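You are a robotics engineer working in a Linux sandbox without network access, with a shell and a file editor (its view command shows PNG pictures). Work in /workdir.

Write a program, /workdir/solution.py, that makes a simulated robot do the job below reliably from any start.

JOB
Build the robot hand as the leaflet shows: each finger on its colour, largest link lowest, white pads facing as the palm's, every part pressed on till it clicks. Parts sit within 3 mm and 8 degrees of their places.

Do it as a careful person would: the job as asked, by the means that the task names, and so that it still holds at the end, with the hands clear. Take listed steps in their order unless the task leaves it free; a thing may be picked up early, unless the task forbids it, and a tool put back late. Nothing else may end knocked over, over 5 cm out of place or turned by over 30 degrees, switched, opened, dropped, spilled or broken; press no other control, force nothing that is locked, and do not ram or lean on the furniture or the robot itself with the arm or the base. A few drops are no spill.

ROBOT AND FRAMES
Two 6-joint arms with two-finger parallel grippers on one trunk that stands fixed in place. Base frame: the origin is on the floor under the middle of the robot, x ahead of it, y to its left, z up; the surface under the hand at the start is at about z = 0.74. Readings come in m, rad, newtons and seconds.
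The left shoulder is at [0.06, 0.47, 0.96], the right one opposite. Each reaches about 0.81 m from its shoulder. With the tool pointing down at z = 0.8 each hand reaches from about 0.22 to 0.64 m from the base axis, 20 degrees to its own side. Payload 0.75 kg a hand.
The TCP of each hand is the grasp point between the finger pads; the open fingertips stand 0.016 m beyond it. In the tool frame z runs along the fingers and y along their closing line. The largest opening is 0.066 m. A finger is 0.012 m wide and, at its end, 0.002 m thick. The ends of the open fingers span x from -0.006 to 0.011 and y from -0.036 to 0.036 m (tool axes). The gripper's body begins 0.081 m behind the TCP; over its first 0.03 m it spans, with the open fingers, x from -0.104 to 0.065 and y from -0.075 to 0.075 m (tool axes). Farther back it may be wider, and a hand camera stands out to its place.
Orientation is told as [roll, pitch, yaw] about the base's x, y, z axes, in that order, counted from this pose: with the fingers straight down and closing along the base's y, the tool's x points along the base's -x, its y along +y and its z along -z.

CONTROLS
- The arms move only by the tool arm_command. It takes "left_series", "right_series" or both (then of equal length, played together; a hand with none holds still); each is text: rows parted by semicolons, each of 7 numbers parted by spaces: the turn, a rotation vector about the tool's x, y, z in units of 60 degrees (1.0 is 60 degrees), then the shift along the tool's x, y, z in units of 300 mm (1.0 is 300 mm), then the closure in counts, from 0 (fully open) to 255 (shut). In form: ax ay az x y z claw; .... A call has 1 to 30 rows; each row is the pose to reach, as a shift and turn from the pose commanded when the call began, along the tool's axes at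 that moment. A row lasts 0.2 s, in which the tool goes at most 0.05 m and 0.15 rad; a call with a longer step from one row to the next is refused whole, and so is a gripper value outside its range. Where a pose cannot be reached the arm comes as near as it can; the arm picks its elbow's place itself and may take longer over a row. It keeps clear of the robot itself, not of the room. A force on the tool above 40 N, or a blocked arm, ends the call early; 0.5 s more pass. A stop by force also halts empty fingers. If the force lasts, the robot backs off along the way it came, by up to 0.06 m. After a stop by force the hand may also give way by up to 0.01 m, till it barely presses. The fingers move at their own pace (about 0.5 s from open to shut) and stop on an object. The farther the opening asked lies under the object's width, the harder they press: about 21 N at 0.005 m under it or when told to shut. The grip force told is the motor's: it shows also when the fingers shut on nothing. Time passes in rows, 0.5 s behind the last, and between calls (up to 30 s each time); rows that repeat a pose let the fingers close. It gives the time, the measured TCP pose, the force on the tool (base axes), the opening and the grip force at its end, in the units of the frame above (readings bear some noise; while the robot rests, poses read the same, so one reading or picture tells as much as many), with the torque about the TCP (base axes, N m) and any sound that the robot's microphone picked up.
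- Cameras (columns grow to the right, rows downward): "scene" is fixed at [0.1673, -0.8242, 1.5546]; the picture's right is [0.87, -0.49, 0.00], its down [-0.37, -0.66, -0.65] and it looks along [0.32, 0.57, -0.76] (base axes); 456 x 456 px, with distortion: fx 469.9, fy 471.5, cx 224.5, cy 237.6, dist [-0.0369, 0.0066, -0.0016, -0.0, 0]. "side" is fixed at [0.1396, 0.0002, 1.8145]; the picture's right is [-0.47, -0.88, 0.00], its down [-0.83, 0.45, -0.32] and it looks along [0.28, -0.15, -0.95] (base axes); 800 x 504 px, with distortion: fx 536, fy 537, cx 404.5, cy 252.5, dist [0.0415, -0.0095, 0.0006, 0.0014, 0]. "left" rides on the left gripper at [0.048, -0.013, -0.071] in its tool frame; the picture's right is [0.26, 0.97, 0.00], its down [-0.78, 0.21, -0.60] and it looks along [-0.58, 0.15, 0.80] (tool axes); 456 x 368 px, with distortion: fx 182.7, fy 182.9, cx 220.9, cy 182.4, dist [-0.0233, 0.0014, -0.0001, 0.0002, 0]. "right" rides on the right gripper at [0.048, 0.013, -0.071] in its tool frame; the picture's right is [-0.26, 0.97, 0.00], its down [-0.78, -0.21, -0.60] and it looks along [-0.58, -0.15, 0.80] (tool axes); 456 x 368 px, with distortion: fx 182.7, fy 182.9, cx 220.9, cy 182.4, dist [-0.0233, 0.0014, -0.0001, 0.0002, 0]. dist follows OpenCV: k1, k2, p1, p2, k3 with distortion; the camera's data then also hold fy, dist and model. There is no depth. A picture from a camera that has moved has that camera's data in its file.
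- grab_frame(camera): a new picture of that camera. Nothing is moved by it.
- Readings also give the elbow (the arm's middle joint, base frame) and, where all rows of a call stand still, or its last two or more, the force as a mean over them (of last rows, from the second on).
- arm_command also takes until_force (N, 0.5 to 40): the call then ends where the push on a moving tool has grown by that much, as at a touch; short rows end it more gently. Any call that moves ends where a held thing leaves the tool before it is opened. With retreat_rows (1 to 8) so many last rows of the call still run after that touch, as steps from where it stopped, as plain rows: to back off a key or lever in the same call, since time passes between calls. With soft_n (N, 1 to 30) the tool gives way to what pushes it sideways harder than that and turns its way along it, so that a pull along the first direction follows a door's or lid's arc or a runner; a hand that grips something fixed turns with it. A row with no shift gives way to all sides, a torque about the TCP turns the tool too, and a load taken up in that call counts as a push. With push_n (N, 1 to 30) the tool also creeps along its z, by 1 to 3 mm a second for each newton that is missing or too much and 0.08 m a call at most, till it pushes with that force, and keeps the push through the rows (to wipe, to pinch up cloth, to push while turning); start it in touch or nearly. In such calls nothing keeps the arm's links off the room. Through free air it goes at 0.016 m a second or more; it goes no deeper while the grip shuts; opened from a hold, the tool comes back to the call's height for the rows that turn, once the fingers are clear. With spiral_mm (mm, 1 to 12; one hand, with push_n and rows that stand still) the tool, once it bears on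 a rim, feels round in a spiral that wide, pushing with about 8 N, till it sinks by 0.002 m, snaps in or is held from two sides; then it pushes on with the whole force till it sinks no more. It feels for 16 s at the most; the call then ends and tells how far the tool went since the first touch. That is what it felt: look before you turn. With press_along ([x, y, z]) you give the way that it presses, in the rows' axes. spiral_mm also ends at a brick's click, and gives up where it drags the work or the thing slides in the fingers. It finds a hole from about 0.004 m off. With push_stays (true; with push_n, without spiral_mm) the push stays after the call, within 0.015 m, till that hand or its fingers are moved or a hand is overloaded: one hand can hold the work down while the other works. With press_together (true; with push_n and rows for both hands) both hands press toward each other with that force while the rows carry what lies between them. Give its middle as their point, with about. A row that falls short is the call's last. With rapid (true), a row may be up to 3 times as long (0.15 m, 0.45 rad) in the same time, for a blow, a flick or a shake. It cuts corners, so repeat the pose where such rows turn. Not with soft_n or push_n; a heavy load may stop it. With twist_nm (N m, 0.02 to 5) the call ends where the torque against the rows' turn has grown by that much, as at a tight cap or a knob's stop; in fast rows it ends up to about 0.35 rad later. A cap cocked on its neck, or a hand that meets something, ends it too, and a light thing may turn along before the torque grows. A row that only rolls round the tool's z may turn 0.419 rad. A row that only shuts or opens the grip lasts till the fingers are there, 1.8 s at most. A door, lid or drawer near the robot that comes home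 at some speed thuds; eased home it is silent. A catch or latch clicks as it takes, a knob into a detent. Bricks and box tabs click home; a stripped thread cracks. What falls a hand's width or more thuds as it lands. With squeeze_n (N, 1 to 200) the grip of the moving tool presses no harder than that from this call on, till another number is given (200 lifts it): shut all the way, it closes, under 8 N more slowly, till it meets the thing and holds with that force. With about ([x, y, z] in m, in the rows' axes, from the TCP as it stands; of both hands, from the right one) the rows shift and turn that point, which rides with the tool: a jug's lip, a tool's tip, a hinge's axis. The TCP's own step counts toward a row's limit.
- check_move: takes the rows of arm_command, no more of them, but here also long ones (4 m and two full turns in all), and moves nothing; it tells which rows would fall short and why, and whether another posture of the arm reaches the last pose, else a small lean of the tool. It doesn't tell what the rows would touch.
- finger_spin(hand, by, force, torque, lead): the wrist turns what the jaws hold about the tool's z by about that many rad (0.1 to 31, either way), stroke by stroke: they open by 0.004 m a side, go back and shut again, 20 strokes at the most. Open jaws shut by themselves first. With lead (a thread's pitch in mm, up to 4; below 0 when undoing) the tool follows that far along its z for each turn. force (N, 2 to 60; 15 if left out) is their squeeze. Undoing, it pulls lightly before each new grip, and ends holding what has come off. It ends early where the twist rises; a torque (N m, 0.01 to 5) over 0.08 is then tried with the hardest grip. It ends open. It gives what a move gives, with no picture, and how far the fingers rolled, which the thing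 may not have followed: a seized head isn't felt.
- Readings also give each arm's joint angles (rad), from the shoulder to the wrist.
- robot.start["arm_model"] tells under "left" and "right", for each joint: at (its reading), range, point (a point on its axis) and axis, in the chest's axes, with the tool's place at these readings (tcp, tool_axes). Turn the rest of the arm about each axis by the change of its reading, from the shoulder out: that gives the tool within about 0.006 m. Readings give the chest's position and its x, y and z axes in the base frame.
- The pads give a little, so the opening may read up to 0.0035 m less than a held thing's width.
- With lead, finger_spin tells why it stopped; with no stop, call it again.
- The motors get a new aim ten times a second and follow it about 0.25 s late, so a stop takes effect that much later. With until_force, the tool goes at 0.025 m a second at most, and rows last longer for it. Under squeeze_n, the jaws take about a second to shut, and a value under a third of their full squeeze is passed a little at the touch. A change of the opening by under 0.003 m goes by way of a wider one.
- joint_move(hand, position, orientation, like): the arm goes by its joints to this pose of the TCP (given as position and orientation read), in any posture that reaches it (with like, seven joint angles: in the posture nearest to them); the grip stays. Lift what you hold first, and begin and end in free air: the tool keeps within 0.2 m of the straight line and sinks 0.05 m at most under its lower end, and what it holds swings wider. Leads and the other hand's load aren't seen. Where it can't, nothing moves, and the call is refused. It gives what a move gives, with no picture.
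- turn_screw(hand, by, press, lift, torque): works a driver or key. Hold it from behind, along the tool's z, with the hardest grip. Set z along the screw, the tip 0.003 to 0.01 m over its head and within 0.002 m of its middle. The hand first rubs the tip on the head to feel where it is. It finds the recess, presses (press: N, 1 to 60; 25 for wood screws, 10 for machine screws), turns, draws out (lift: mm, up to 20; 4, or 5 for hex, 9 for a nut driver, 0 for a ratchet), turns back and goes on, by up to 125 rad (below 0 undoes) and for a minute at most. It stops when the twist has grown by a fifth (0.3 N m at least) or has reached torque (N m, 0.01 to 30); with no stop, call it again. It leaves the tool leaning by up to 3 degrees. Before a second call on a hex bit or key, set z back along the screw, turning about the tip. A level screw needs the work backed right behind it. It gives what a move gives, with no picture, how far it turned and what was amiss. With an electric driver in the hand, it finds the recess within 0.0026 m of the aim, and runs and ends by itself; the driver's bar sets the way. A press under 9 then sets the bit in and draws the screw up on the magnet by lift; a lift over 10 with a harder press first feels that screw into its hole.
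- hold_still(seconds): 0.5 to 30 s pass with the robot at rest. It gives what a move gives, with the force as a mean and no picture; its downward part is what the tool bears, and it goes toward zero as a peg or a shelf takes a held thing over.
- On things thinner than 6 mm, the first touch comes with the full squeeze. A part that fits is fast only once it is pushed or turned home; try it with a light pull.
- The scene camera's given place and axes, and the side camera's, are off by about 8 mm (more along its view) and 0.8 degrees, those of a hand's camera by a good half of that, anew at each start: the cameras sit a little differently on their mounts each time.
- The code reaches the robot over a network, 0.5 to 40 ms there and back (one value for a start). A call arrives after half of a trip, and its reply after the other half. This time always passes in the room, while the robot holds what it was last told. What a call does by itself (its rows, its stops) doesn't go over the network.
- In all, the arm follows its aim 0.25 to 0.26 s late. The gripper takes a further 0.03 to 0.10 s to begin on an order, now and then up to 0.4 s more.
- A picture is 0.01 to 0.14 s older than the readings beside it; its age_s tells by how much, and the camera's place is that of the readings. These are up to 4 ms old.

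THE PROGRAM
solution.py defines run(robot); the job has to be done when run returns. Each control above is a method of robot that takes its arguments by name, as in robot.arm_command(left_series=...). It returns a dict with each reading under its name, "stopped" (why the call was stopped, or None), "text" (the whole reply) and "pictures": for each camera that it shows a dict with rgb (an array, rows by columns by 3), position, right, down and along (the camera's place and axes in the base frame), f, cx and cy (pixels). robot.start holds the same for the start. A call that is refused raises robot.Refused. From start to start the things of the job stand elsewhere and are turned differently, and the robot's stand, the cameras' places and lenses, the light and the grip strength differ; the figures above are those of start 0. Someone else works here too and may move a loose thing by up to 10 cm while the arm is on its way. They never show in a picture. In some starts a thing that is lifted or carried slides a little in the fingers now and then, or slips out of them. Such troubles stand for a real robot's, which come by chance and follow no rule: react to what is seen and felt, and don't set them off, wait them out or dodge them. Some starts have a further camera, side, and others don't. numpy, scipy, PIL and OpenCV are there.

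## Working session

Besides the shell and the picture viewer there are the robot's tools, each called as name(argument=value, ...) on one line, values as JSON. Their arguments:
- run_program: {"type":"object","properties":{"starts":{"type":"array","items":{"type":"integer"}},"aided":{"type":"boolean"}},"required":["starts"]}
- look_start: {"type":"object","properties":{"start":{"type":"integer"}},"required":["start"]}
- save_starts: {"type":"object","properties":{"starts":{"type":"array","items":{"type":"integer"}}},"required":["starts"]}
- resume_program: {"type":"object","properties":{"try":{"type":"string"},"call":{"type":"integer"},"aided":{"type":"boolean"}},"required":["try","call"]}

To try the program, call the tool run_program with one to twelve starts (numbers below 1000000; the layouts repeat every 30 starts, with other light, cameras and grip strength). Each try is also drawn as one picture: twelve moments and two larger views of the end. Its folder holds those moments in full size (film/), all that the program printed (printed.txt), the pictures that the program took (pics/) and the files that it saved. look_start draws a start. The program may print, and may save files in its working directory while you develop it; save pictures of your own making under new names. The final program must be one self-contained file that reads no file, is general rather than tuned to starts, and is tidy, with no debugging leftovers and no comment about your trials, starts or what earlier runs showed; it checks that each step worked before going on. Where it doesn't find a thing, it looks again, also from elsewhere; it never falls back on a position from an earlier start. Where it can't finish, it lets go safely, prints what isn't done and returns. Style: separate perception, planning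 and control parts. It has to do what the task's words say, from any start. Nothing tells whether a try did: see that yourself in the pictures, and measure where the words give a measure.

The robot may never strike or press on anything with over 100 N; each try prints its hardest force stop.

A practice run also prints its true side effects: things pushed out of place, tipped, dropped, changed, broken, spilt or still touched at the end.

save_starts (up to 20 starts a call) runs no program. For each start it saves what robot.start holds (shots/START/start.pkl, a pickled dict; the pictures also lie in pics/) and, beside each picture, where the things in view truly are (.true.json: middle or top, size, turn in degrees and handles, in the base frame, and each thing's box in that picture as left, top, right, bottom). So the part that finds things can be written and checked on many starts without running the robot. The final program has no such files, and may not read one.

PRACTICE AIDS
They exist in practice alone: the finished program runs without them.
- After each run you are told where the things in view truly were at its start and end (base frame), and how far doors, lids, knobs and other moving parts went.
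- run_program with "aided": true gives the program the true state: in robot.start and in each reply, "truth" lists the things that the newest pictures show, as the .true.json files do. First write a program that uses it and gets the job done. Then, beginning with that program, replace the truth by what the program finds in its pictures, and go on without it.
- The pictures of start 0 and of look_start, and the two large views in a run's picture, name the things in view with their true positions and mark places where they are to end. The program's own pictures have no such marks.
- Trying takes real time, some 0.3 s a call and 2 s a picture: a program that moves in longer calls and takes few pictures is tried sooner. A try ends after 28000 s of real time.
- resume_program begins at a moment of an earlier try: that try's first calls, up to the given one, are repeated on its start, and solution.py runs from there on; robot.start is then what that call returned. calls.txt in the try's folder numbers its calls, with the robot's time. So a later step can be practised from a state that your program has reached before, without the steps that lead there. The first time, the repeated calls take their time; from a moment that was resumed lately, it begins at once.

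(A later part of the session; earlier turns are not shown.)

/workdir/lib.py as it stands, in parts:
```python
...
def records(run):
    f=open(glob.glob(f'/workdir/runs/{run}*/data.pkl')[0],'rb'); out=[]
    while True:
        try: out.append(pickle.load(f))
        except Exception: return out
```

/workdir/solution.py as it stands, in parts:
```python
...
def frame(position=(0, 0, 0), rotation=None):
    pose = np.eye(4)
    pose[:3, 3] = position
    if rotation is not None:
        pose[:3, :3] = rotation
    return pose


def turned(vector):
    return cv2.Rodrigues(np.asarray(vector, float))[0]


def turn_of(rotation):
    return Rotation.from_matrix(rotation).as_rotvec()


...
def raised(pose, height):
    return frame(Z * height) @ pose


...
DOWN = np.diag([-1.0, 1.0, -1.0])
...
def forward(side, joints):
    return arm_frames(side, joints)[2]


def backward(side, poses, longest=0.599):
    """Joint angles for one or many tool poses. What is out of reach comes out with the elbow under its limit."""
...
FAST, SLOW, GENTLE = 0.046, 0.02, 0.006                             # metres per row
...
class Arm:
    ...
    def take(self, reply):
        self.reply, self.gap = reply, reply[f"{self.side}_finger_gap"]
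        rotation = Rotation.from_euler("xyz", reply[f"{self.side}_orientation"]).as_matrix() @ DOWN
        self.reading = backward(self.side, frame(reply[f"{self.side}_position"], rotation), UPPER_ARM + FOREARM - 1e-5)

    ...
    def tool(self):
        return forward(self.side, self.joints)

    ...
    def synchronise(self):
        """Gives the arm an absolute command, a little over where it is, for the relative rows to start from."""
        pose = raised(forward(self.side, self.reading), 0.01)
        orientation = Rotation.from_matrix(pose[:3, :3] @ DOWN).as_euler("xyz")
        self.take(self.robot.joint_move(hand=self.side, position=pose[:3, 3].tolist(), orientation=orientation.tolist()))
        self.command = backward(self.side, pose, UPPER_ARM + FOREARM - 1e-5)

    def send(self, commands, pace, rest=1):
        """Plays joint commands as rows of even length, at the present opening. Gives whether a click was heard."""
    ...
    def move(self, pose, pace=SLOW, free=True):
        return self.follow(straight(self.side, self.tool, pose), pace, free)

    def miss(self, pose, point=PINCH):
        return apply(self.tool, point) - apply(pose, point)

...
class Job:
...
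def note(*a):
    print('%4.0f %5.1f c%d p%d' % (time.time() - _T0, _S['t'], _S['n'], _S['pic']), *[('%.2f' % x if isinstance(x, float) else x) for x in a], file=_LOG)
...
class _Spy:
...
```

```bash
cd /workdir && cat src/40_planning.py src/50_control.py
```

```text
# ======================================================================================================================
# Planning
# ======================================================================================================================

# ---- The arms' kinematics: waist, shoulder, elbow, forearm roll, wrist, hand roll ------------------------------------

SIDES = ("left", "right")
SHOULDERS = {"left": np.array([0.06, 0.47, 0.96]), "right": np.array([0.06, -0.47, 0.96])}
UPPER_ARM, FOREARM, HAND, CRANK = np.hypot(0.3, 0.06), 0.3, 0.2, np.arctan2(0.06, 0.3)
LOWEST = np.array([-2.0, -1.3, 0.55, -2.85, 0.3, -2.85])
HIGHEST = np.array([2.0, 1.15, 2.9, 2.85, 2.08, 2.85])
DOWN = np.diag([-1.0, 1.0, -1.0])


def arm_frames(side, joints):
    """Elbow, wrist, tool pose, and the six joints' axes."""
    waist = turned(Z * joints[0])
    forearm = waist @ turned(Y * (joints[1] + joints[2]))
    rolled = forearm @ turned(Z * joints[3])
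    hand = rolled @ turned(Y * joints[4]) @ turned(Z * joints[5])
    elbow = SHOULDERS[side] + UPPER_ARM * (waist @ turned(Y * (joints[1] + CRANK)))[:, 2]
    wrist = elbow + FOREARM * forearm[:, 2]
    axes = np.array([Z, waist[:, 1], waist[:, 1], forearm[:, 2], rolled[:, 1], hand[:, 2]])
    return elbow, wrist, frame(wrist + HAND * hand[:, 2], hand), axes


def forward(side, joints):
    return arm_frames(side, joints)[2]


def backward(side, poses, longest=0.599):
    """Joint angles for one or many tool poses. What is out of reach comes out with the elbow under its limit."""
    wrist = poses[..., :3, 3] - HAND * poses[..., :3, 2] - SHOULDERS[side]
    reach = np.clip(length(wrist), 0.05, longest)
    waist, slope = np.arctan2(wrist[..., 1], wrist[..., 0]), np.arccos(wrist[..., 2] / length(wrist))
    upper = slope - np.arccos((UPPER_ARM ** 2 + reach ** 2 - FOREARM ** 2) / (2 * UPPER_ARM * reach))
    lower = slope + np.arccos((FOREARM ** 2 + reach ** 2 - UPPER_ARM ** 2) / (2 * FOREARM * reach))
    along = np.stack([np.cos(waist) * np.sin(lower), np.sin(waist) * np.sin(lower), np.cos(lower)], -1)
    across = np.stack([-np.sin(waist), np.cos(waist), 0 * waist], -1)
    hand = np.stack([np.cross(across, along), across, along], -2) @ poses[..., :3, :3]
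    return np.stack([waist, upper - CRANK, lower - upper + CRANK, np.arctan2(hand[..., 1, 2], hand[..., 0, 2]),
                     np.arccos(np.clip(hand[..., 2, 2], -1, 1)), np.arctan2(hand[..., 2, 1], -hand[..., 2, 0])], -1)


def strain(joints):
    """What postures cost: nothing when easy, some when stretched or twisted, infinity beyond the limits."""
    cost = (2 * np.maximum(1 - joints[..., 2], 0) + 2 * np.maximum(0.6 - joints[..., 4], 0)
            + 0.15 * joints[..., 3] ** 2 + 0.03 * joints[..., 5] ** 2)
    return np.where(((joints > LOWEST) & (joints < HIGHEST)).all(-1), cost, np.inf)


def calibrate(sightings):
    """The zero errors of both arms' joints and the palm's pose, from (side, joints read, palm in the tool frame)."""
    middle = palm_shape().centre

    def unpack(x):
        return dict(zip(SIDES, x[:12].reshape(2, 6))), frame(x[12:15], turned(Z * x[15]))

    def misses(x):
        errors, palm = unpack(x)
        out = [x[:12] / np.tile([0.03, 0.025, 0.025, 0.06, 0.05, 0.07], 2), [(x[14] - TABLE) / 0.001]]
        for side, joints, relative in sightings:
            tool = forward(side, joints + errors[side])
            seen = tool @ relative
            out += [(apply(seen, middle) - apply(palm, middle)) / 0.0025,
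                    turn_of(seen[:3, :3] @ palm[:3, :3].T) / 0.012,
                    (tool - forward(side, joints))[:3, 3] / 0.012]
        return np.concatenate(out)

    side, joints, relative = sightings[0]
    guess = forward(side, joints) @ relative
    start = np.concatenate([np.zeros(12), guess[:2, 3], [TABLE, heading(guess[:3, 0])]])
    return unpack(least_squares(misses, start, loss="soft_l1", f_scale=1.5).x)


# ---- Room to move ----------------------------------------------------------------------------------------------------

OPEN_GAP, ARM_RADIUS, ROOMY = 0.066, 0.045, 0.04


class Obstacles:
    """What the arms keep clear of, as points: the given bodies, the robot's own trunk and the table."""

    def __init__(self, bodies):
        self.points = np.vstack([np.empty((0, 3))] + [apply(pose, shape.cloud) for shape, pose in bodies])
        self.trunk = trunk_shape().cloud[trunk_shape().cloud[:, 0] > 0.1]
        self.trees = KDTree(self.points), KDTree(self.trunk)

    def clearance(self, shape, pose):
        """How far a body is from the points, up to ROOMY."""
        centre = apply(pose, shape.centre)
        local = apply(inverse(pose), np.vstack([tree.data[tree.query_ball_point(centre, shape.radius + ROOMY)]
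                                                for tree in self.trees]))
        local = local[((local > shape.corners.min(0) - ROOMY) & (local < shape.corners.max(0) + ROOMY)).all(1)]
        return shape.clearance(local).min(initial=ROOMY)

    def room(self, side, joints, gap):
        """How far the gripper and the forearm are from everything, up to ROOMY."""
        elbow, wrist, tool, _ = arm_frames(side, joints)
        gripper = gripper_shape(round(gap * 1000))
        forearm = self.trees[0].query(np.linspace(elbow, wrist, 9), distance_upper_bound=ARM_RADIUS + ROOMY)[0]
        return min(self.clearance(gripper, tool), forearm.min() - ARM_RADIUS,
                   apply(tool, gripper.corners)[:, 2].min() - TABLE)


def straight(side, start, goal):
    """The postures that take the tool from one pose to another on a straight line."""
    shift, turn = goal[:3, 3] - start[:3, 3], turn_of(goal[:3, :3] @ start[:3, :3].T)
    shares = np.linspace(0, 1, int(max(length(shift) / 0.008, length(turn) / 0.05)) + 2)[1:]
    return backward(side, np.array([frame(start[:3, 3] + s * shift, turned(s * turn) @ start[:3, :3]) for s in shares]))


def densified(path, step):
    """The same path, with no joint turning by more than the step from one posture to the next."""
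    legs = [np.linspace(a, b, int(np.abs(b - a).max() / step) + 2)[1:] for a, b in zip(path, path[1:])]
    return np.vstack([path[0]] + legs)


def rise(side, joints, height):
    """Postures that take the tool straight up to a height; where the wrist can't keep it level, the wrist stays."""
    tool, path = forward(side, joints), [joints]
    for posture in straight(side, tool, raised(tool, max(height - tool[2, 3], 0))):
        if posture[4] < LOWEST[4] or np.abs(posture - path[-1])[3:].max() > 0.15:
            posture[3:] = path[-1][3:]
        path.append(np.clip(posture, np.minimum(LOWEST, joints), np.maximum(HIGHEST, joints)))


def route(side, start, goal, gap, obstacles, held=None):
    """Postures that lead from one posture to another, over everything between. held: a body in the tool frame."""
    ends = forward(side, start), forward(side, goal)

    def spare(joints):
        tool = forward(side, joints)
        load = ROOMY if held is None else obstacles.clearance(held[0], tool @ held[1])
        return min(obstacles.room(side, joints, gap), load)

    at_ends = spare(start), spare(goal)
    best, best_lack = None, np.inf
    for height in min(end[2, 3] for end in ends) + np.arange(0, 0.34, 0.04):
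        path = densified(np.vstack([rise(side, start, height), rise(side, goal, height)[::-1]]), 0.04)
        lack = 0.0
        for joints in path[::2]:
            place = forward(side, joints)[:3, 3]
            wanted = min([0.03] + [at_end - 0.003 + 0.3 * length((place - end[:3, 3])[:2])
                                   for at_end, end in zip(at_ends, ends)])
            lack = max(lack, wanted - spare(joints))
            if lack >= best_lack:
                break
        if lack < best_lack:
            best, best_lack = path, lack
        if lack <= 0:
            break
    return best


# ---- Places to look from ---------------------------------------------------------------------------------------------

def viewpoints(side, target, distances):
    """All easy postures in which the hand's camera has the target in free sight, with the camera's places."""
    sight = turned(-Y * 7 * DEGREE)[:, 2]
    outward = turned(Z * heading(target - SHOULDERS[side]))
    poses = []
    for lean, sway, spin in itertools.product(range(-30, 61, 15), (-30, 0, 30), range(-135, 136, 45)):
        rotation = (outward @ turned(-Y * lean * DEGREE) @ turned(X * sway * DEGREE) @ turned(Z * spin * DEGREE)
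                    @ DOWN @ turned(Y * 7 * DEGREE))
        poses += [frame(target - rotation @ (sight * distance + nominal_eye(side)[:3, 3]), rotation)
                  for distance in distances]
    poses = np.array(poses)
    postures = backward(side, poses)
    easy = strain(postures) < 1.2
    return postures[easy], (poses @ nominal_eye(side))[easy, :3, 3]


def spread_out(postures, count):
    """So many of the postures, as unlike each other as they can be, in the order of their hand roll."""
    scaled = postures * (2, 2, 1.5, 1.5, 1.5, 0.6)
    chosen = [strain(postures).argmin()]
    while len(chosen) < min(count, len(postures)):
        chosen.append(length(scaled[:, None] - scaled[chosen]).min(1).argmax())
    return sorted(postures[chosen], key=lambda joints: joints[5])


# ---- Grasps and the ways of a part to its seat -----------------------------------------------------------------------

PINCH = np.array([0.003, 0, 0.0145])    # where the jaws touch what they hold, in the tool frame
JAW_SPARE, HOVER, PEEP = 0.006, 0.075, 0.036
RELAY_COST = 3.0


@dataclass(eq=False)
class Grasp:
    """A way to hold a part: the arm, the tool's pose in the part's frame, and the width between the jaws."""
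    side: str
    tool: np.ndarray
    width: float
    cost: float

    @property
    def gap(self):
        return self.width + 2 * JAW_SPARE


@dataclass
class Step:
    """Take the part, as if it had the pose source, and bring it to the pose target: its seat, or a spot between."""
    grasp: Grasp
    source: np.ndarray
    target: np.ndarray
    final: bool
    cost: float


@functools.cache
def grasps_of(kind):
    front, back = kind.depth / 2 + 2, kind.depth / 2 + (7 if kind.motor else 0)
    faces = [(quarters, front + back, (back - front) / 2) for quarters in (0, 2)]
    if kind is FINGERTIP:
        faces = [(quarters, kind.width, 0) for quarters in (0, 2)]
    faces += [(quarters, kind.width, 0) for quarters in (1, 3)]
    heights = ((0.4, 0), (0.52, 0.3)) if kind is FINGERTIP else ((0.58, 0), (0.76, 0.3))
    grasps = []
    for side, (quarters, width, middle), (share, cost), tilt in itertools.product(
            SIDES, faces, heights, (0, 15, -15, 30, -30, 42, -42, 52, -52)):
        rotation = turned(Z * quarters * np.pi / 2) @ turned(Y * tilt * DEGREE) @ DOWN
        tool = frame(np.array([0, middle, share * kind.height]) / 1000 - rotation @ PINCH, rotation)
        grasps.append(Grasp(side, tool, width / 1000, cost + (tilt / 35) ** 2))
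    return grasps


def alike(kind, pose):
    """The poses that are as good as this one."""
    return np.array([pose @ frame(rotation=turned(Z * a * DEGREE)) for a in ((0, 30, 60) if kind is FINGERTIP else (0,))])


class Stances:
    """What it costs to hold a part at each of some poses with each grasp. Clearance is checked only when it matters."""

    def __init__(self, grasps, poses, obstacles, lift):
        self.grasps, self.poses, self.obstacles, self.lift = grasps, poses, obstacles, lift
        self.costs = np.array([np.maximum(strain(backward(grasp.side, poses @ grasp.tool)),
                                          strain(backward(grasp.side, raised(poses @ grasp.tool, lift))))
                               for grasp in grasps])
        self.checked = np.zeros(self.costs.shape, bool)

    def holds(self, grasp, pose):
        """Whether the cost of this grasp at this pose (both by number) is final already; it is afterwards."""
        if self.checked[grasp, pose]:
            return True
        self.checked[grasp, pose] = True
        side, tool, gap = self.grasps[grasp].side, self.poses[pose] @ self.grasps[grasp].tool, self.grasps[grasp].gap
        room = ROOMY
        for height in (0, 0.02, 0.045, self.lift):
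            room = min(room, self.obstacles.room(side, backward(side, raised(tool, height)), gap))
            if room < 0.001:
                self.costs[grasp, pose] = np.inf
                return False
        self.costs[grasp, pose] += 2.5 * max(1 - room / 0.011, 0) ** 2
        return False


def best_step(sources, dues, seats, spots=None, seats_from=None):
    """The first step of the cheapest way to a seat, or None. dues are the costs of the grasps themselves.

    With spots the way leads over one of them, to be taken up again as seats_from tells: a pair of Stances, for the
    spots and for the seats. Without that pair, the spot is one that is nearest to the seat.
    """
    while True:
        taking = dues + sources.costs.min(1)
        if spots is None:
            totals = taking[:, None] + seats.costs
        elif seats_from is None:
            totals = taking[:, None] + spots.costs + 10 * length((spots.poses - seats.poses[0])[:, :2, 3])
        else:
            onward = seats_from.costs + (seats.costs.min(1) + [grasp.cost for grasp in seats.grasps])[:, None]
            totals = taking[:, None] + spots.costs + onward.min(0)
        grasp, target = np.unravel_index(totals.argmin(), totals.shape)
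        if not np.isfinite(totals[grasp, target]):
            return None
        source = sources.costs[grasp].argmin()
        needs = [(sources, grasp, source), (seats if spots is None else spots, grasp, target)]
        if seats_from is not None:
            second = onward[:, target].argmin()
            needs += [(seats, second, seats.costs[second].argmin()), (seats_from, second, target)]
        if all(stances.holds(*which) for stances, *which in needs):
            return Step(sources.grasps[grasp], sources.poses[source], needs[1][0].poses[target], spots is None,
                        totals[grasp, target] + (0 if spots is None else RELAY_COST))


def free_spots(bench, part):
    """Poses in which the part could stand on the table, well apart from everything else."""
    places = np.mgrid[0.23:0.56:0.04, -0.36:0.37:0.04, TABLE:TABLE + 1].reshape(3, -1).T
    others = Obstacles(bench.bodies(but=part)).trees[0]
    gaps = np.min([others.query(places + Z * height)[0] for height in (0.01, 0.04)], axis=0)
    places = places[(gaps > 0.048) & bench.on_table(places, 0.045)]
    turns = np.arange(12) * np.pi / 6
    return np.array([resting(part.kind, turned(Z * turn), place) for place in places for turn in turns])


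def plan(bench, part, seat, surcharge, held=None, later=None):
    """The next step on the part's way to its seat, or None.

    surcharge gives an extra cost for a grasp; held is the grasp that holds the part already. With later, the
    obstacles at the time when its turn comes, the step only brings it to a spot from which it can be taken then.
    """
    now = Obstacles(bench.bodies(but=part))
    every = grasps_of(part.kind)
    grasps = [held] if held else every
    sources = Stances(grasps, alike(part.kind, part.pose), now, HOVER)
    if held:
        sources.costs[:], sources.checked[:] = 0, True
    dues = np.array([grasp.cost + surcharge(grasp) for grasp in grasps])
    seats = Stances(every, alike(part.kind, seat), Obstacles(bench.fixtures), PEEP)
    steps = []
    if not later:
        its_seats = Stances(grasps, seats.poses, seats.obstacles, PEEP) if held else seats
        steps.append(best_step(sources, dues, its_seats))
        if steps[0] and steps[0].cost < RELAY_COST + dues.min() + 0.5:
            return steps[0]
    places = free_spots(bench, part)
    spots = Stances(grasps, places, now, HOVER)
    again = Stances(every, places, later or now, HOVER) if later or held else spots
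    steps.append(best_step(sources, dues, seats, spots, again))
    if not any(steps):
        steps.append(best_step(sources, dues, seats, spots))
    return min(filter(None, steps), key=lambda step: step.cost, default=None)


def obstacles_at_turn_of(bench, part):
    """The obstacles as they will be, at the worst, when this part's turn comes."""
    layer = LAYERS.index(part.kind)
    built = [(part_shape(kind, colour), seat_of(bench.palm, colour, kind)) for kind in LAYERS[:layer + 1]
             for colour in bench.open_seats(kind) if (kind, colour) != (part.kind, part.colour)]
    waiting = [other.body for other in bench.loose if other is not part and LAYERS.index(other.kind) > layer]
    return Obstacles(bench.fixtures + built + waiting)


def taking_cost(part, obstacles):
    """What the easiest way to take the part costs."""
    grasps = grasps_of(part.kind)
    sources = Stances(grasps, alike(part.kind, part.pose), obstacles, HOVER)
    while True:
        costs = sources.costs + [[grasp.cost] for grasp in grasps]
        best = np.unravel_index(costs.argmin(), costs.shape)
        if not np.isfinite(costs[best]) or sources.holds(*best):
            return costs[best]


# ======================================================================================================================
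# Control
# ======================================================================================================================

STIFFNESS = np.array([60.0, 300.0, 200.0, 60.0, 130.0, 60.0])      # of the joints, in N m per rad
FAST, SLOW, GENTLE = 0.046, 0.02, 0.006                             # metres per row


class Mishap(Exception):
    """A move was cut short, or did not get where it should."""


def play(joints):
    """How far each joint trails its command, by friction; the shoulder's grows with the arm's reach."""
    reach = UPPER_ARM * np.sin(joints[1] + CRANK) + FOREARM * np.sin(joints[1] + joints[2])
    return np.array([0.002, 0.002 + 0.02 * reach, 0.0035, 0.002, 0.002, 0.002])


class Arm:
    """One arm. Its postures and poses are the true ones: the readings with the joints' zero errors put right."""

    def __init__(self, robot, side):
        self.robot, self.side = robot, side
        self.errors, self.eye = np.zeros(6), nominal_eye(side)
        self.sag, self.trend = np.zeros(6), np.zeros(6)
        self.opening = OPEN_GAP
        self.part, self.held = None, None       # what it holds, and that part's pose in the tool frame
        self.take(robot.start)
        self.command = self.reading

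    def take(self, reply):
        self.reply, self.gap = reply, reply[f"{self.side}_finger_gap"]
        rotation = Rotation.from_euler("xyz", reply[f"{self.side}_orientation"]).as_matrix() @ DOWN
        self.reading = backward(self.side, frame(reply[f"{self.side}_position"], rotation), UPPER_ARM + FOREARM - 1e-5)

    @property
    def joints(self):
        return self.reading + self.errors

    @property
    def tool(self):
        return forward(self.side, self.joints)

    @property
    def jaws(self):
        return jaws_shape(round(self.gap * 1000, 1)), self.tool

    @property
    def bodies(self):
        return [self.jaws] + ([(self.part.shape, self.tool @ self.held)] if self.part else [])

    def picture(self):
        picture = self.robot.grab_frame(camera=self.side)["pictures"][self.side]
        self.reading = backward(self.side, camera_of(picture) @ inverse(nominal_eye(self.side)), UPPER_ARM + FOREARM - 1e-5)
        note_picture(self, picture)
        return picture

    def view(self):
        picture = self.picture()
        return View(picture, self.tool @ self.eye)

    def synchronise(self):
        """Gives the arm an absolute command, a little over where it is, for the relative rows to start from."""
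        pose = raised(forward(self.side, self.reading), 0.01)
        orientation = Rotation.from_matrix(pose[:3, :3] @ DOWN).as_euler("xyz")
        self.take(self.robot.joint_move(hand=self.side, position=pose[:3, 3].tolist(), orientation=orientation.tolist()))
        self.command = backward(self.side, pose, UPPER_ARM + FOREARM - 1e-5)

    def send(self, commands, pace, rest=1):
        """Plays joint commands as rows of even length, at the present opening. Gives whether a click was heard."""
        commands = densified(np.vstack([self.command, commands]), 0.05)
        poses = np.array([forward(self.side, command) for command in commands])
        turns = [length(turn_of(b[:3, :3] @ a[:3, :3].T)) for a, b in zip(poses, poses[1:])]
        steps = np.maximum(length(np.diff(poses[:, :3, 3], axis=0)) / pace, np.array(turns) / min(5 * pace, 0.135))
        along = np.concatenate([[0], np.cumsum(steps + 1e-9)])
        marks = np.linspace(0, along[-1], int(along[-1]) + 2)[1:]
        rows = np.column_stack([np.interp(np.append(marks, [along[-1]] * rest), along, joint) for joint in commands.T])
        claw, click = round(255 * (1 - self.opening / OPEN_GAP)), False
        for chunk in np.array_split(rows, (len(rows) + 29) // 30):
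            shifts = [inverse(forward(self.side, self.command)) @ forward(self.side, row) for row in chunk]
            series = ";".join(" ".join(f"{x:.6f}" for x in (*turn_of(shift[:3, :3]) / (60 * DEGREE), *shift[:3, 3] / 0.3))
                              + f" {claw}" for shift in shifts)
            self.take(self.robot.arm_command(**{f"{self.side}_series": series}))
            self.command = chunk[-1]
            note_move(self, len(chunk))
            click |= "snap" in self.reply["text"] or "click" in self.reply["text"]
            if self.reply["stopped"]:
                self.command, self.trend = self.reading, np.zeros(6)
                if not click:
                    raise Mishap(self.reply["stopped"])
        return click

    def follow(self, path, pace=FAST, free=True):
        """Goes through the postures, leading each joint by its play. A move through free air also teaches the sag."""
        commands, last = [], self.joints
        for joints in path:
            moves = np.abs(joints - last) > 0.0008
            self.trend, last = np.where(moves, np.sign(joints - last), self.trend), np.where(moves, joints, last)
            commands.append(joints - self.errors + self.sag + self.trend * play(joints))
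        click = self.send(commands, pace)
        note_goal(self, path[-1], free)
        if free:
            self.sag = self.sag + np.clip(path[-1] - self.joints, -0.02, 0.02)
        return click

    def move(self, pose, pace=SLOW, free=True):
        return self.follow(straight(self.side, self.tool, pose), pace, free)

    def miss(self, pose, point=PINCH):
        return apply(self.tool, point) - apply(pose, point)

    def settle(self, pose, within, point=PINCH):
        """Moves to the pose and corrects till this point of the tool frame is that near to it, sideways."""
        for _ in range(5):
            self.move(pose)
            miss = self.miss(pose, point)
            if length(miss[:2]) < within and abs(miss[2]) < 0.002:
                return
        if length(miss) > 0.005:
            raise Mishap("the arm does not get to its pose")

    def press(self, pose, force):
        """Commands the pose, and beyond it what makes the soft joints push straight down with this force."""
        joints = backward(self.side, pose)
        elbow, wrist, tool, axes = arm_frames(self.side, joints)
        levers = apply(tool, PINCH) - np.array([SHOULDERS[self.side]] * 2 + [elbow] + [wrist] * 3)
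        give = (axes * np.cross(levers, -force * Z)).sum(1) / STIFFNESS
        self.trend = np.clip(give / play(joints), -1, 1)
        return self.send([joints - self.errors + self.sag + give + self.trend * play(joints)], GENTLE)

    def set_jaws(self, opening):
        self.opening = min(opening, OPEN_GAP)
        self.send([self.command], SLOW, rest=1)
```

```bash
cd /workdir && cat src/60_job.py src/90_debug.py build.py lib.py; tail -25 runs/011_start0/log.txt | cut -c1-260
```

```text
# ======================================================================================================================
# The job
# ======================================================================================================================

PARKED = {side: backward(side, frame((0.33, y, 1.06), DOWN)) for side, y in zip(SIDES, (0.5, -0.5))}
STEPS_PER_LAYER = 30


class Impasse(Exception):
    """The job cannot be finished."""


class Job:
    def __init__(self, robot):
        self.arms = {side: Arm(robot, side) for side in SIDES}
        self.bench = None
        self.sightings = []
        self.setbacks = collections.Counter()
        self.last_place = None

    # ---- Getting about -----------------------------------------------------------------------------------------------

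    def obstacles(self):
        return Obstacles(self.bench.bodies() if self.bench else [(unseen_shape(), np.eye(4))])

    def travel(self, arm, posture):
        load = (arm.part.shape, arm.held) if arm.part else None
        arm.follow(route(arm.side, arm.joints, posture, max(arm.gap, arm.opening), self.obstacles(), load))

    def is_parked(self, arm):
        return np.abs(arm.joints - PARKED[arm.side]).max() < 0.2

    def park(self, arm):
        if not self.is_parked(arm):
            self.travel(arm, PARKED[arm.side])

    def go(self, arm, posture):
        """Takes the arm to a posture, with the other arm out of its way."""
        for other in self.arms.values():
            if other is not arm:
                self.park(other)
        self.travel(arm, posture)

    # ---- Looking -----------------------------------------------------------------------------------------------------

    def look_at(self, target, distances, slope=25 * DEGREE, bearing=None):
        """Brings a camera to see the target, at about this slope from the upright. Gives the arm, or None."""
        options = []
        for arm in self.arms.values():
            postures, eyes = viewpoints(arm.side, target, distances)
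            sights = unit(eyes - target)
            costs = (strain(postures) + 0.3 * np.abs(postures - arm.joints).max(1) + 0.3 * self.is_parked(arm)
                     + 2 * np.abs(np.arccos(sights[:, 2]) - slope) + 3 * length(eyes - target))
            if bearing is not None:
                costs -= 4 * np.abs(sights @ bearing)
            options += zip(costs, itertools.repeat(arm), postures, eyes)
        obstacles, screens = self.obstacles(), self.bench.fixtures if self.bench else []
        for _, arm, posture, eye in sorted(options, key=lambda option: option[0])[:150]:
            hidden = cast(screens, eye, unit(target - eye)[None])[0][0] < length(target - eye) - 0.03
            if not hidden and obstacles.room(arm.side, posture, OPEN_GAP) > 0.025:
                arm.opening = OPEN_GAP
                self.go(arm, posture)
                return arm
        return None

    def observe(self, arm):
        view = arm.view()
        return view, self.bench.observe(view, arm.bodies)

    def survey(self):
        """Finds the cameras' mounts, the palm, the joints' zero errors, the leaflet and the parts."""
        shots = []

        def shoot(arm):
            picture = arm.picture()
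            shots.append((arm, arm.reading, picture))
            eye, share = find_eye(picture, arm.side, arm.gap) if mounts[arm] < 0.97 else (None, 0)
            if share > mounts[arm]:
                arm.eye, mounts[arm] = eye, share
            palm = find_palm(View(picture, arm.tool @ arm.eye), arm.jaws)
            if palm is not None:
                self.sightings.append((arm.side, arm.reading, inverse(arm.tool @ arm.eye) @ palm))
            return palm

        mounts, palm = collections.Counter(), None
        for arm in self.arms.values():
            arm.synchronise()
        for y, x in itertools.product((-0.05, 0.15, -0.25, 0.35, -0.45), (0.42, 0.32)):
            arm = self.look_at(np.array([x, y, TABLE + 0.06]), (0.3, 0.38))
            palm = shoot(arm) if arm else None
            if palm is not None:
                break
        else:
            raise Impasse("the palm is not to be seen")
        for arm in sorted(self.arms.values(), key=self.is_parked):
            postures, _ = viewpoints(arm.side, apply(palm, palm_shape().centre), (0.24, 0.32))
            obstacles = self.obstacles()
            postures = postures[[obstacles.room(arm.side, posture, OPEN_GAP) > 0.025 for posture in postures]]
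            for posture in spread_out(postures, 7):
                self.go(arm, posture)
                shoot(arm)
        self.sightings = [(side, joints, self.arms[side].eye @ seen) for side, joints, seen in self.sightings]
        palm = self.calibrate()
        views = []
        for arm, reading, picture in shots:
            tool = forward(arm.side, reading + arm.errors)
            views.append((View(picture, tool @ arm.eye), [(jaws_shape(66), tool)]))
        leaflet = find_leaflet([(view, view.open_mask(hand + [(palm_shape(), palm)])) for view, hand in views], palm)
        self.bench = Bench(palm, leaflet)
        for view, hand in views:
            self.bench.observe(view, hand)
        self.search(lambda: self.bench.complete(3), palm[:3, 3])
        note_bench(self, "survey")

    def calibrate(self):
        errors, palm = calibrate(self.sightings)
        for side, arm in self.arms.items():
            arm.errors = errors[side]
        note("calibrated", len(self.sightings), np.degrees(errors["left"]), np.degrees(errors["right"]), palm[:3, 3] * 1000)
        return palm

    def search(self, found, near):
        """Looks at the places on the table that have not been sighted, the nearest first, till found() holds."""
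        bench = self.bench
        while not found() and not bench.sighted.all():
            cell = np.where(bench.sighted, np.inf, length(bench.cells - near)).argmin()
            bench.sighted[cell] = True
            covered = min(shape.clearance(apply(inverse(pose), bench.cells[[cell]]))[0] for shape, pose in bench.fixtures)
            arm = self.look_at(bench.cells[cell], (0.26, 0.34)) if covered > 0.02 else None
            if arm:
                self.observe(arm)
        return found()

    # ---- Handling a part ---------------------------------------------------------------------------------------------

    def plan(self, part, colour, later=None, keep=None, held=None):
        def surcharge(grasp):
            return self.setbacks[grasp] + 0.2 * self.is_parked(self.arms[grasp.side]) - 0.6 * (grasp is keep)

        return plan(self.bench, part, seat_of(self.bench.palm, colour, part.kind), surcharge, held, later)

    def approach(self, part, colour, step, later):
        """Hovers over the part and plans anew from what the camera shows, till the plan holds. Gives it, or None."""
        name = str(part)
        for _ in range(4):
            arm = self.arms[step.grasp.side]
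            arm.opening = OPEN_GAP
            self.go(arm, backward(arm.side, raised(step.source @ step.grasp.tool, HOVER)))
            part.weight *= 0.3
            view, mask = self.observe(arm)
            if part not in self.bench.loose or str(part) != name:
                return None
            turns = range(4) if part.upright and part.kind is not FINGERTIP else [0]
            share = examine(view, mask, part, [arm.jaws] + self.bench.bodies(but=part), turns,
                            shift=(0.004, 0.004, 0.002), turn=(0.005, 0.005, 0.12), reach=4)
            if share < 0.25:
                self.setbacks[step.grasp] += 1
            step = self.plan(part, colour, later, keep=step.grasp)
            if step is None:
                return None
            off = inverse(arm.tool) @ raised(step.source @ step.grasp.tool, HOVER)
            if share >= 0.25 and step.grasp.side == arm.side and length(off[:3, 3]) < 0.025 and length(turn_of(off[:3, :3])) < 0.3:
                return step
        return None

    def pick(self, part, step):
        arm, grip = self.arms[step.grasp.side], step.source @ step.grasp.tool
        note_step(self, part, step)
        top = apply(part.pose, part.shape.corners)[:, 2].max() - apply(grip, PINCH)[2]
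        arm.opening = step.grasp.gap
        arm.settle(raised(grip, max(top - 0.006, 0.015)), 0.002)
        arm.move(grip, free=False)
        if length(arm.miss(grip)) > 0.003:
            arm.move(grip, free=False)
        if arm.miss(grip)[2] > 0.006:
            raise Mishap("the jaws came down on something")
        arm.set_jaws(0)
        if not -0.0035 < arm.gap - step.grasp.width < 0.002:
            raise Mishap("the jaws did not meet the part's width")
        self.bench.loose.remove(part)
        arm.part, arm.held = part, inverse(arm.tool) @ step.source
        arm.held[1, 3] = inverse(step.grasp.tool)[1, 3]
        arm.move(raised(grip, HOVER))

    def look_in_hand(self, arm, view):
        """Finds how the part sits in the jaws now."""
        part, tool = arm.part, arm.tool
        part.pose = tool @ arm.held
        guesses = [frame(0.005 * way) for way in (0 * Z, -Z, tool[:3, 0], -tool[:3, 0])]
        share = examine(view, view.open_mask([arm.jaws]), part, [arm.jaws], [0], guesses, reach=6, axes=tool[:3, :3],
                        shift=(0.003, 0.0007, 0.003), turn=(0.02, 0.04, 0.02), pivot=apply(tool, PINCH))
        note("in hand", 1000 * (inverse(tool) @ part.pose - arm.held)[:3, 3], np.degrees(turn_of((inverse(tool) @ part.pose)[:3, :3] @ arm.held[:3, :3].T)))
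        arm.held = inverse(tool) @ part.pose
        return share

    def let_go(self, arm, opening, height):
        part = arm.part
        arm.press(arm.tool, 0)
        part.pose, arm.part = arm.tool @ arm.held, None
        arm.set_jaws(opening)
        arm.move(raised(part.pose @ inverse(arm.held), height))

    def put_down(self, arm, step):
        part = arm.part
        self.go(arm, backward(arm.side, raised(step.target @ inverse(arm.held), HOVER)))
        view, _ = self.observe(arm)
        self.look_in_hand(arm, view)
        goal = step.target @ inverse(arm.held)
        arm.move(raised(goal, 0.01))
        arm.move(raised(goal, -0.003), GENTLE, free=False)
        self.bench.loose.append(part)
        self.let_go(arm, step.grasp.gap, HOVER)
        part.pose = resting(part.kind, step.target[:3, :3], part.centre)

    def seat(self, arm, step):
        part, bench = arm.part, self.bench
        for attempt in range(4):
            self.go(arm, backward(arm.side, raised(step.target @ inverse(arm.held), PEEP)))
            view = arm.view()
            self.look_in_hand(arm, view)
            guesses = [frame(0.007 * way) for way in (0 * Z, X, -X, Y, -Y)]
            offset, share = best_fit(view, bench.assembly, arm.bodies, guesses, 0.65, shift=0.005, turn=0.012, reach=9,
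                                     pivot=step.target[:3, 3])
            note("assembly", share, 1000 * (offset @ step.target - step.target)[:3, 3], np.degrees(turn_of(offset[:3, :3])))
            goal, foot = offset @ step.target @ inverse(arm.held), arm.held[:3, 3]
            arm.settle(raised(goal, PEG + 0.004), 0.0007, foot)
            note_state(arm, "above", goal, foot)
            click = arm.move(raised(goal, 0.004), GENTLE, free=False)
            note_state(arm, "on peg", goal, foot)
            if arm.miss(goal, foot)[2] < 0.0075:
                for force in (8, 16, 24, 32):
                    if not click:
                        click = arm.press(raised(arm.tool, -max(arm.miss(goal, foot)[2], 0)), force)
                        note_state(arm, f"press {force} {click}", goal, foot)
            if click:
                self.let_go(arm, step.grasp.gap, PEEP)
                part.pose = step.target
                bench.seated.append(part)
                return
            arm.move(raised(goal, PEEP))
        raise Mishap("the part does not click on")

    def carry(self, part, colour, step, later=None):
        """Takes the part one step further."""
        self.last_place = part.centre
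        step = self.approach(part, colour, step, later)
        if step:
            try:
                self.pick(part, step)
                (self.seat if step.final else self.put_down)(self.arms[step.grasp.side], step)
            except Mishap as mishap:
                note("MISHAP", mishap)
                self.setbacks[step.grasp] += 1
                self.recover(self.arms[step.grasp.side], step)

    def recover(self, arm, step):
        """After a mishap: frees the arm, and stands the part that it may still hold back where it was."""
        part = arm.part
        if part and arm.gap < step.grasp.width - 0.008:
            self.last_place, self.bench.tumbled, arm.part = arm.tool[:3, 3], True, None
        elif not part:
            arm.set_jaws(step.grasp.gap)
        arm.move(raised(arm.tool, 0.05), free=False)
        arm.synchronise()
        if arm.part:
            self.put_down(arm, dataclasses.replace(step, target=step.source))

    # ---- The order of work -------------------------------------------------------------------------------------------

    def make_room(self):
        """Moves away the parts that the growing fingers would put out of reach."""
        bench = self.bench
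        for part in sorted(bench.loose, key=lambda part: -part.weight):
            colours = [colour for colour in bench.open_seats(part.kind) if part in bench.candidates(part.kind, colour)]
            if colours and length(part.centre - bench.palm[:3, 3]) < 0.3:
                later = obstacles_at_turn_of(bench, part)
                if taking_cost(part, later) > taking_cost(part, Obstacles(bench.bodies(but=part))) + 2:
                    step = self.plan(part, colours[0], later)
                    if step:
                        self.carry(part, colours[0], step, later)

    def advance(self, kind):
        """Does the next thing for this layer."""
        bench = self.bench
        for colour in bench.open_seats(kind):
            if not bench.candidates(kind, colour):
                bench.sighted[:] = False
                self.search(lambda: bench.candidates(kind, colour), self.last_place)
            steps = [(self.plan(part, colour), part) for part in bench.candidates(kind, colour)]
            steps = [(step, part) for step, part in steps if step]
            if steps:
                step, part = min(steps, key=lambda pair: pair[0].cost)
                return self.carry(part, colour, step)
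        raise Impasse(f"no {kind.name} that is still needed can be found and reached")

    def build(self):
        self.survey()
        for kind in LAYERS:
            self.make_room()
            for _ in range(STEPS_PER_LAYER):
                if self.bench.open_seats(kind):
                    self.advance(kind)
            if self.bench.open_seats(kind):
                raise Impasse(f"not every {kind.name} would go on")
            note_bench(self, kind.name)

    def finish(self):
        for arm in self.arms.values():
            self.park(arm)


def run(robot):
    job = Job(robot)
    try:
        job.build()
        print("The hand is built.")
    except Impasse as impasse:
        print(f"Not done: {impasse}.")
    job.finish()


# ---- development logging ----
import pickle, time, traceback
np.set_printoptions(linewidth=220, suppress=True, precision=1)
_LOG = open('log.txt', 'w', buffering=1); _DATA = open('data.pkl', 'wb'); _T0 = time.time(); _S = dict(t=0, n=0, pic=0, truth={})
def note(*a):
    print('%4.0f %5.1f c%d p%d' % (time.time() - _T0, _S['t'], _S['n'], _S['pic']), *[('%.2f' % x if isinstance(x, float) else x) for x in a], file=_LOG)
def _dump(*a): pickle.dump(a, _DATA); _DATA.flush()
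def note_picture(arm, picture):
    job = _S['job']; b = job.bench; _S['pic'] += 1
    pic = dict(picture); pic['rgb'] = cv2.imencode('.png', picture['rgb'])[1]
    pp = lambda L: [(p.kind.name, p.colour, p.pose, p.weight, p.votes) for p in L]
    _dump('pic', _S['pic'], arm.side, pic, arm.reading, arm.errors, arm.eye, arm.gap, arm.part and (arm.part.kind.name, arm.part.colour, arm.held),
          b and (b.palm, b.leaflet, pp(b.loose), pp(b.seated)), _S['last'].get('truth'))
def note_move(arm, n):
    r = arm.reply
    extra = [l for l in r['text'].split('\n') if l.strip() and not l.startswith(('left_', 'right_', 'chest', 'time_s', 'left joints', 'right joints'))]
    if extra: note('  reply', extra)
    _dump('move', _S['n'], arm.side, arm.command, arm.reading, arm.trend, arm.sag, r[arm.side + '_ft_force'], r[arm.side + '_wrist_torque'], arm.gap, n, extra)
def note_goal(arm, q, free):
    _dump('goal', _S['n'], arm.side, q - arm.errors, arm.reading, free)
def note_state(arm, tag, goal, foot):
    note('  ', tag, 1000 * arm.miss(goal, foot), np.degrees(turn_of(arm.tool[:3, :3] @ goal[:3, :3].T)), 'F', np.array(arm.reply[arm.side + '_ft_force']))
def note_step(job, part, step):
    g = step.grasp; R = g.tool[:3, :3] @ DOWN
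    note('STEP', str(part), g.side, 'final' if step.final else 'relay', 'cost %.1f' % step.cost, 'face %.0f tilt %.0f h %.0f' % (np.degrees(heading(R[:, 1])) - 90, np.degrees(np.arctan2(-R[2, 0], R[2, 2])), 1000 * apply(g.tool, PINCH)[2]), 1000 * part.centre, 'upright' if part.upright else 'LYING', part.votes)
def note_bench(job, tag):
    b = job.bench
    note('BENCH', tag, 'leaflet', None if b.leaflet is None else (1000 * b.leaflet[:2, 3], round(np.degrees(heading(b.leaflet[:3, 0])))), '; '.join('%s %s w%.0f' % (p, (1000 * p.centre[:2]).round(), p.weight) for p in b.loose))
class _Spy:
    def __init__(s, robot): s._r = robot
    def __getattr__(s, k):
        v = getattr(s._r, k)
        if k in ('start', 'Refused'): return v
        def f(**kw):
            r = v(**kw); _S['n'] += 1; _S['t'] = r.get('time_s', _S['t']); _S['last'] = r
            return r
        return f
_run, _init = run, Job.__init__
def _init2(self, robot): _S['job'] = self; _init(self, robot)
Job.__init__ = _init2
def run(robot):
    try: _run(_Spy(robot))
    except Exception: note(traceback.format_exc()); print(traceback.format_exc()[-600:])
    note('END cpu %.0f' % time.process_time())
import glob,sys,re
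final=len(sys.argv)>1
text=''
for f in sorted(glob.glob('/workdir/src/[0-8]*.py')): text+=open(f).read().rstrip('\n')+'\n\n\n'
text=text.rstrip('\n')+'\n'
if final:
    text=''.join(l for l in text.splitlines(True) if not re.match(r'\s*note(_\w+)?\(',l))
else: text+=open('/workdir/src/90_debug.py').read()
open('/workdir/solution.py','w').write(text); print(len(text.splitlines()),'lines')
import glob,os,pickle
def note(*a): pass
note_picture=note_move=note_goal=note_state=note_step=note_bench=note
for _f in sorted(glob.glob('/workdir/src/[0-8]*.py')): exec(compile(open(_f).read(),_f,'exec'))
KN={k.name:k for k in LAYERS}; NAMES={v:k for k,v in COLOURS.items()}
def records(run):
    f=open(glob.glob(f'/workdir/runs/{run}*/data.pkl')[0],'rb'); out=[]
    while True:
        try: out.append(pickle.load(f))
        except Exception: return out
 847 706.7 c444 p70    on peg [0.2 1.1 7.1] [ 0.3 -0.1  0. ] F [ 1.  -0.2  3.9]
 849 708.0 c445 p70    press 8 False [0.5 1.  1.1] [ 0.3 -0.1 -0.1] F [ 3.2  1.8 10.5]
 850 709.1 c446 p70   reply ['heard: snap']
 850 709.1 c446 p70    press 16 True [ 0.3  0.4 -1.7] [ 0.2  0.2 -0.1] F [ 3.3  3.  19. ]
 865 720.6 c452 p71 examine green short link [  0.  -65.5 -52.5 -51.2] [  0.  -29.6 -16.  -28.7] [np.float64(0.88), np.float64(0.52), np.float64(0.84), np.float64(0.5)]
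 866 720.6 c452 p71 STEP green short link left relay cost 3.4 face 90 tilt -15 h 14 [555.6  80.7 756.1] upright [  0.  -85.5 -68.5 -71.2]
 877 734.1 c460 p72 examine green short link [  0.  -85.5 -68.5 -71.2] [  0. -inf -inf -inf] [np.float64(0.87)]
 877 734.1 c460 p72 in hand [-0.1  0.4 -0.3] [-0.  -0.2 -0.1]
 889 749.2 c468 p73 examine green short link [0. 0. 0. 0.] [  0. -inf -inf -inf] [np.float64(0.75)]
 905 761.5 c470 p74 examine red short link [  0.  -23.  -12.8 -30.2] [ -1.6 -22.5   0.  -13.3] [np.float64(0.82), np.float64(0.67), np.float64(0.89), np.float64(0.61)]
 906 761.5 c470 p74 STEP red short link right final cost -0.3 face -180 tilt -0 h 14 [ 317.4 -479.7  757.2] upright [  0.  -41.4 -11.2 -41.9]
 916 771.3 c476 p75 examine red short link [  0.  -41.4 -11.2 -41.9] [  0. -inf -inf -inf] [np.float64(0.85)]
 916 771.3 c476 p75 in hand [-1.7 -0.3  3.1] [-0.1  0.5 -0.1]
 917 771.3 c476 p75 assembly 0.81 [-2.   0.9 -1. ] [-0.2 -0.4 -0.3]
 923 776.8 c481 p75    above [-1.8 -0.8 12.7] [-0.2  0.6 -0. ] F [-0.6 -0.3 -2. ]
 925 778.4 c482 p75    on peg [3.4 1.2 7.7] [ 0.3 -0.8  0. ] F [1.7 2.1 9.8]
 929 780.6 c485 p76 examine red short link [  0.  -41.4 -11.2 -41.9] [  0. -inf -inf -inf] [np.float64(0.87)]
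 929 780.6 c485 p76 in hand [-0.  -0.1  0.3] [-0.1  0.6 -0. ]
 930 780.6 c485 p76 assembly 0.85 [-1.7  1.  -1. ] [-0.1 -0.4 -0.7]
 935 784.4 c488 p76    above [ 0.  -0.5 15.3] [-0.1 -0.1 -0. ] F [-3.7 -3.7 -1. ]
 937 785.7 c489 p76    on peg [-0.9  2.4  6.4] [ 0.2 -0.3  0.2] F [1.  0.  2.3]
 939 787.1 c490 p76    press 8 False [0.5 1.8 0.9] [ 0.1 -0.6  0. ] F [ 2.3  1.  11.6]
 940 788.2 c491 p76   reply ['heard: snap']
 940 788.2 c491 p76    press 16 True [-0.   1.  -3.8] [-0.2 -0.3  0. ] F [ 4.   3.2 16.5]
 955 800.6 c495 p76 END cpu 150
```

```bash
cd /workdir && cat tools.py && cat > t33.py <<'E'
from lib import *
import tools
R=records('011')
for r in R:
    if r[0]=='pic' and r[1] in (72,73,74):
        _,no,side,pic,reading,errors,eye,gap,held,b,truth=r
        img=cv2.imdecode(pic['rgb'],1)
        cv2.imwrite(f'/tmp/p{no}.png',cv2.resize(img[...,::-1],None,fx=1.5,fy=1.5))
        print(no,side,[(k,c,(1000*p[:3,3]).round(),round(p[2,2],2),round(w,1)) for k,c,p,w,v in b[2] if k=='short link'])
        print([t for t in truth if 'green' in t['name'] and 'short' in t['name']] if isinstance(truth,list) else type(truth))
cv2.imwrite('/tmp/s.png',np.hstack([cv2.imread(f'/tmp/p{n}.png') for n in (72,73)]))
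E
OMP_NUM_THREADS=1 python t33.py
```

```text
import pickle, json, numpy as np, cv2
def load(s): return pickle.load(open(f'/workdir/shots/{s}/start.pkl','rb'))
def truth(s):
    out={}
    import glob
    best=[]
    for f in glob.glob(f'/workdir/shots/{s}/pics/*.true.json'):
        for t in json.load(open(f))['things']:
            out[(t['name'],tuple(t['centre']))]=t
    return list(out.values())
def save(p,rgb,sc=1):
    if sc!=1: rgb=cv2.resize(rgb,None,fx=sc,fy=sc,interpolation=cv2.INTER_CUBIC)
    cv2.imwrite(p,rgb[...,::-1])
def sheet(ims,n):
    h=max(i.shape[0] for i in ims); w=max(i.shape[1] for i in ims)
    r=(len(ims)+n-1)//n
    o=np.zeros((r*h,n*w,3),np.uint8)
    for k,i in enumerate(ims): o[(k//n)*h:(k//n)*h+i.shape[0],(k%n)*w:(k%n)*w+i.shape[1]]=i
    return o
72 left [('short link', 1, array([ 319., -480.,  740.]), np.float64(1.0), np.float64(10.7))]
[{'name': 'green short link', 'centre': [0.309, -0.038, 0.843], 'size': [0.024, 0.024, 0.036], 'yaw': -150.0, 'tilt': 1, 'foot_top_z': [0.825, 0.861]}]
73 right [('short link', 1, array([ 319., -480.,  740.]), np.float64(1.0), np.float64(10.7)), ('short link', 2, array([312., -40., 740.]), np.float64(1.0), np.float64(13.2))]
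[{'name': 'green short link', 'centre': [0.311, -0.036, 0.758], 'size': [0.024, 0.024, 0.036], 'yaw': -150.0, 'tilt': 0, 'foot_top_z': [0.74, 0.776]}]
74 right [('short link', 1, array([ 319., -480.,  740.]), np.float64(1.0), np.float64(3.2)), ('short link', 2, array([298., -44., 751.]), np.float64(-0.0), np.float64(31.2))]
[{'name': 'green short link', 'centre': [0.311, -0.036, 0.758], 'size': [0.024, 0.024, 0.036], 'yaw': -150.0, 'tilt': 0, 'foot_top_z': [0.74, 0.776]}]
```

View /tmp/s.png

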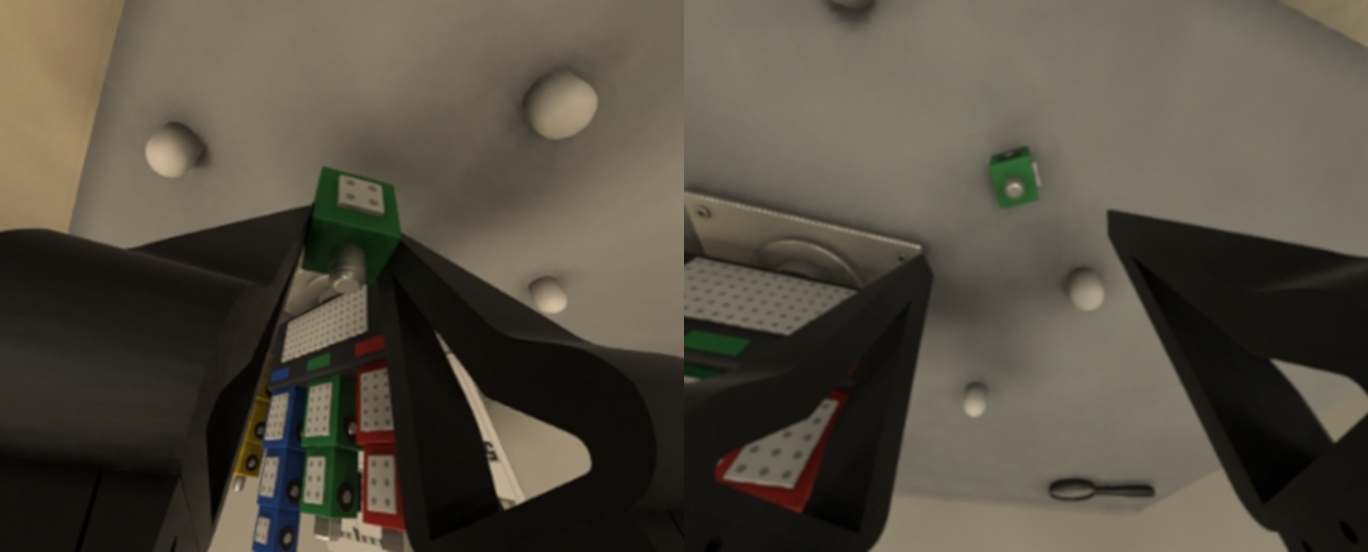

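```bash
cd /workdir && python build.py && cat >> solution.py <<'E'

def run(robot):
    robot=_Spy(robot); job=Job(robot); arm=job.arms['right']; arm.synchronise()
    np.set_printoptions(precision=2)
    P=frame((0.42,-0.12,1.0),turned(Z*0.5)@DOWN)
    arm.move(raised(P,0.02),FAST); arm.move(P)
    def show(tag): note(tag, 1000*arm.miss(P), np.degrees(turn_of(arm.tool[:3,:3]@P[:3,:3].T)), 1000*(arm.command-arm.reading), np.array(arm.reply['right_ft_force']))
    for rest in (0,3):
        for i in range(6):
            arm.send([arm.command],SLOW,rest=rest); show('repeat %d'%rest)
    for i in range(3):
        arm.take(robot.hold_still(seconds=0.5)); show('still')
    low=arm.command.copy(); high=backward('right',raised(forward('right',low),0.04))
    for pace,rest in ((GENTLE,1),(GENTLE,4),(0.003,1),(SLOW,1)):
        for i in range(5):
            arm.send([high,low],pace,rest=rest); show('updown %.3f %d'%(pace,rest))
    for i in range(4):
        arm.take(robot.arm_command(left_series="0 0 0 0 0 0 0")); show('left only')
E
```

```text
1692 lines
```

run_program(starts=[0], aided=true)

```text
start 0: the program ran to its end; ended at 99 s after 42 calls; force stops 0; side effects: none; picture: runs/012_start0/film.png
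truly, at the start (base frame, m): red knuckle middle [0.316, -0.108, 0.768], turned 91.0 degrees; red long link middle [0.409, -0.369, 0.763], turned -165.0 degrees; red short link middle [0.322, -0.478, 0.758], turned -147.0 degrees; fingertip middle [0.375, 0.035, 0.755], turned -175.0 degrees; green knuckle middle [0.507, 0.212, 0.768], turned 69.0 degrees; green long link middle [0.268, -0.248, 0.763], turned -65.0 degrees; green short link middle [0.555, 0.082, 0.758], turned -100.0 degrees; fingertip middle [0.336, -0.565, 0.755], turned -128.0 degrees; blue knuckle middle [0.492, -0.323, 0.768], turned 162.0 degrees; blue long link middle [0.573, -0.105, 0.763], turned -73.0 degrees; blue short link middle [0.365, 0.08, 0.758], turned -134.0 degrees; fingertip middle [0.25, -0.129, 0.755], turned 157.0 degrees; yellow knuckle middle [0.452, 0.055, 0.768], turned -32.0 degrees; yellow long link middle [0.502, -0.517, 0.763], turned 13.0 degrees; yellow short link middle [0.26, -0.078, 0.758], turned 88.0 degrees; fingertip middle [0.546, -0.014, 0.755], turned -15.0 degrees
truly, at the end (base frame, m): red knuckle middle [0.316, -0.108, 0.768], turned 91.0 degrees; red long link middle [0.409, -0.369, 0.763], turned -165.0 degrees; red short link middle [0.322, -0.478, 0.758], turned -147.0 degrees; fingertip middle [0.375, 0.035, 0.755], turned -175.0 degrees; green knuckle middle [0.507, 0.212, 0.768], turned 69.0 degrees; green long link middle [0.268, -0.248, 0.763], turned -65.0 degrees; green short link middle [0.555, 0.082, 0.758], turned -100.0 degrees; fingertip middle [0.336, -0.565, 0.755], turned -128.0 degrees; blue knuckle middle [0.492, -0.323, 0.768], turned 162.0 degrees; blue long link middle [0.573, -0.105, 0.763], turned -73.0 degrees;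 blue short link middle [0.365, 0.08, 0.758], turned -134.0 degrees; fingertip middle [0.25, -0.129, 0.755], turned 157.0 degrees; yellow knuckle middle [0.452, 0.055, 0.768], turned -32.0 degrees; yellow long link middle [0.502, -0.517, 0.763], turned 13.0 degrees; yellow short link middle [0.26, -0.078, 0.758], turned 88.0 degrees; fingertip middle [0.546, -0.014, 0.755], turned -15.0 degrees
```

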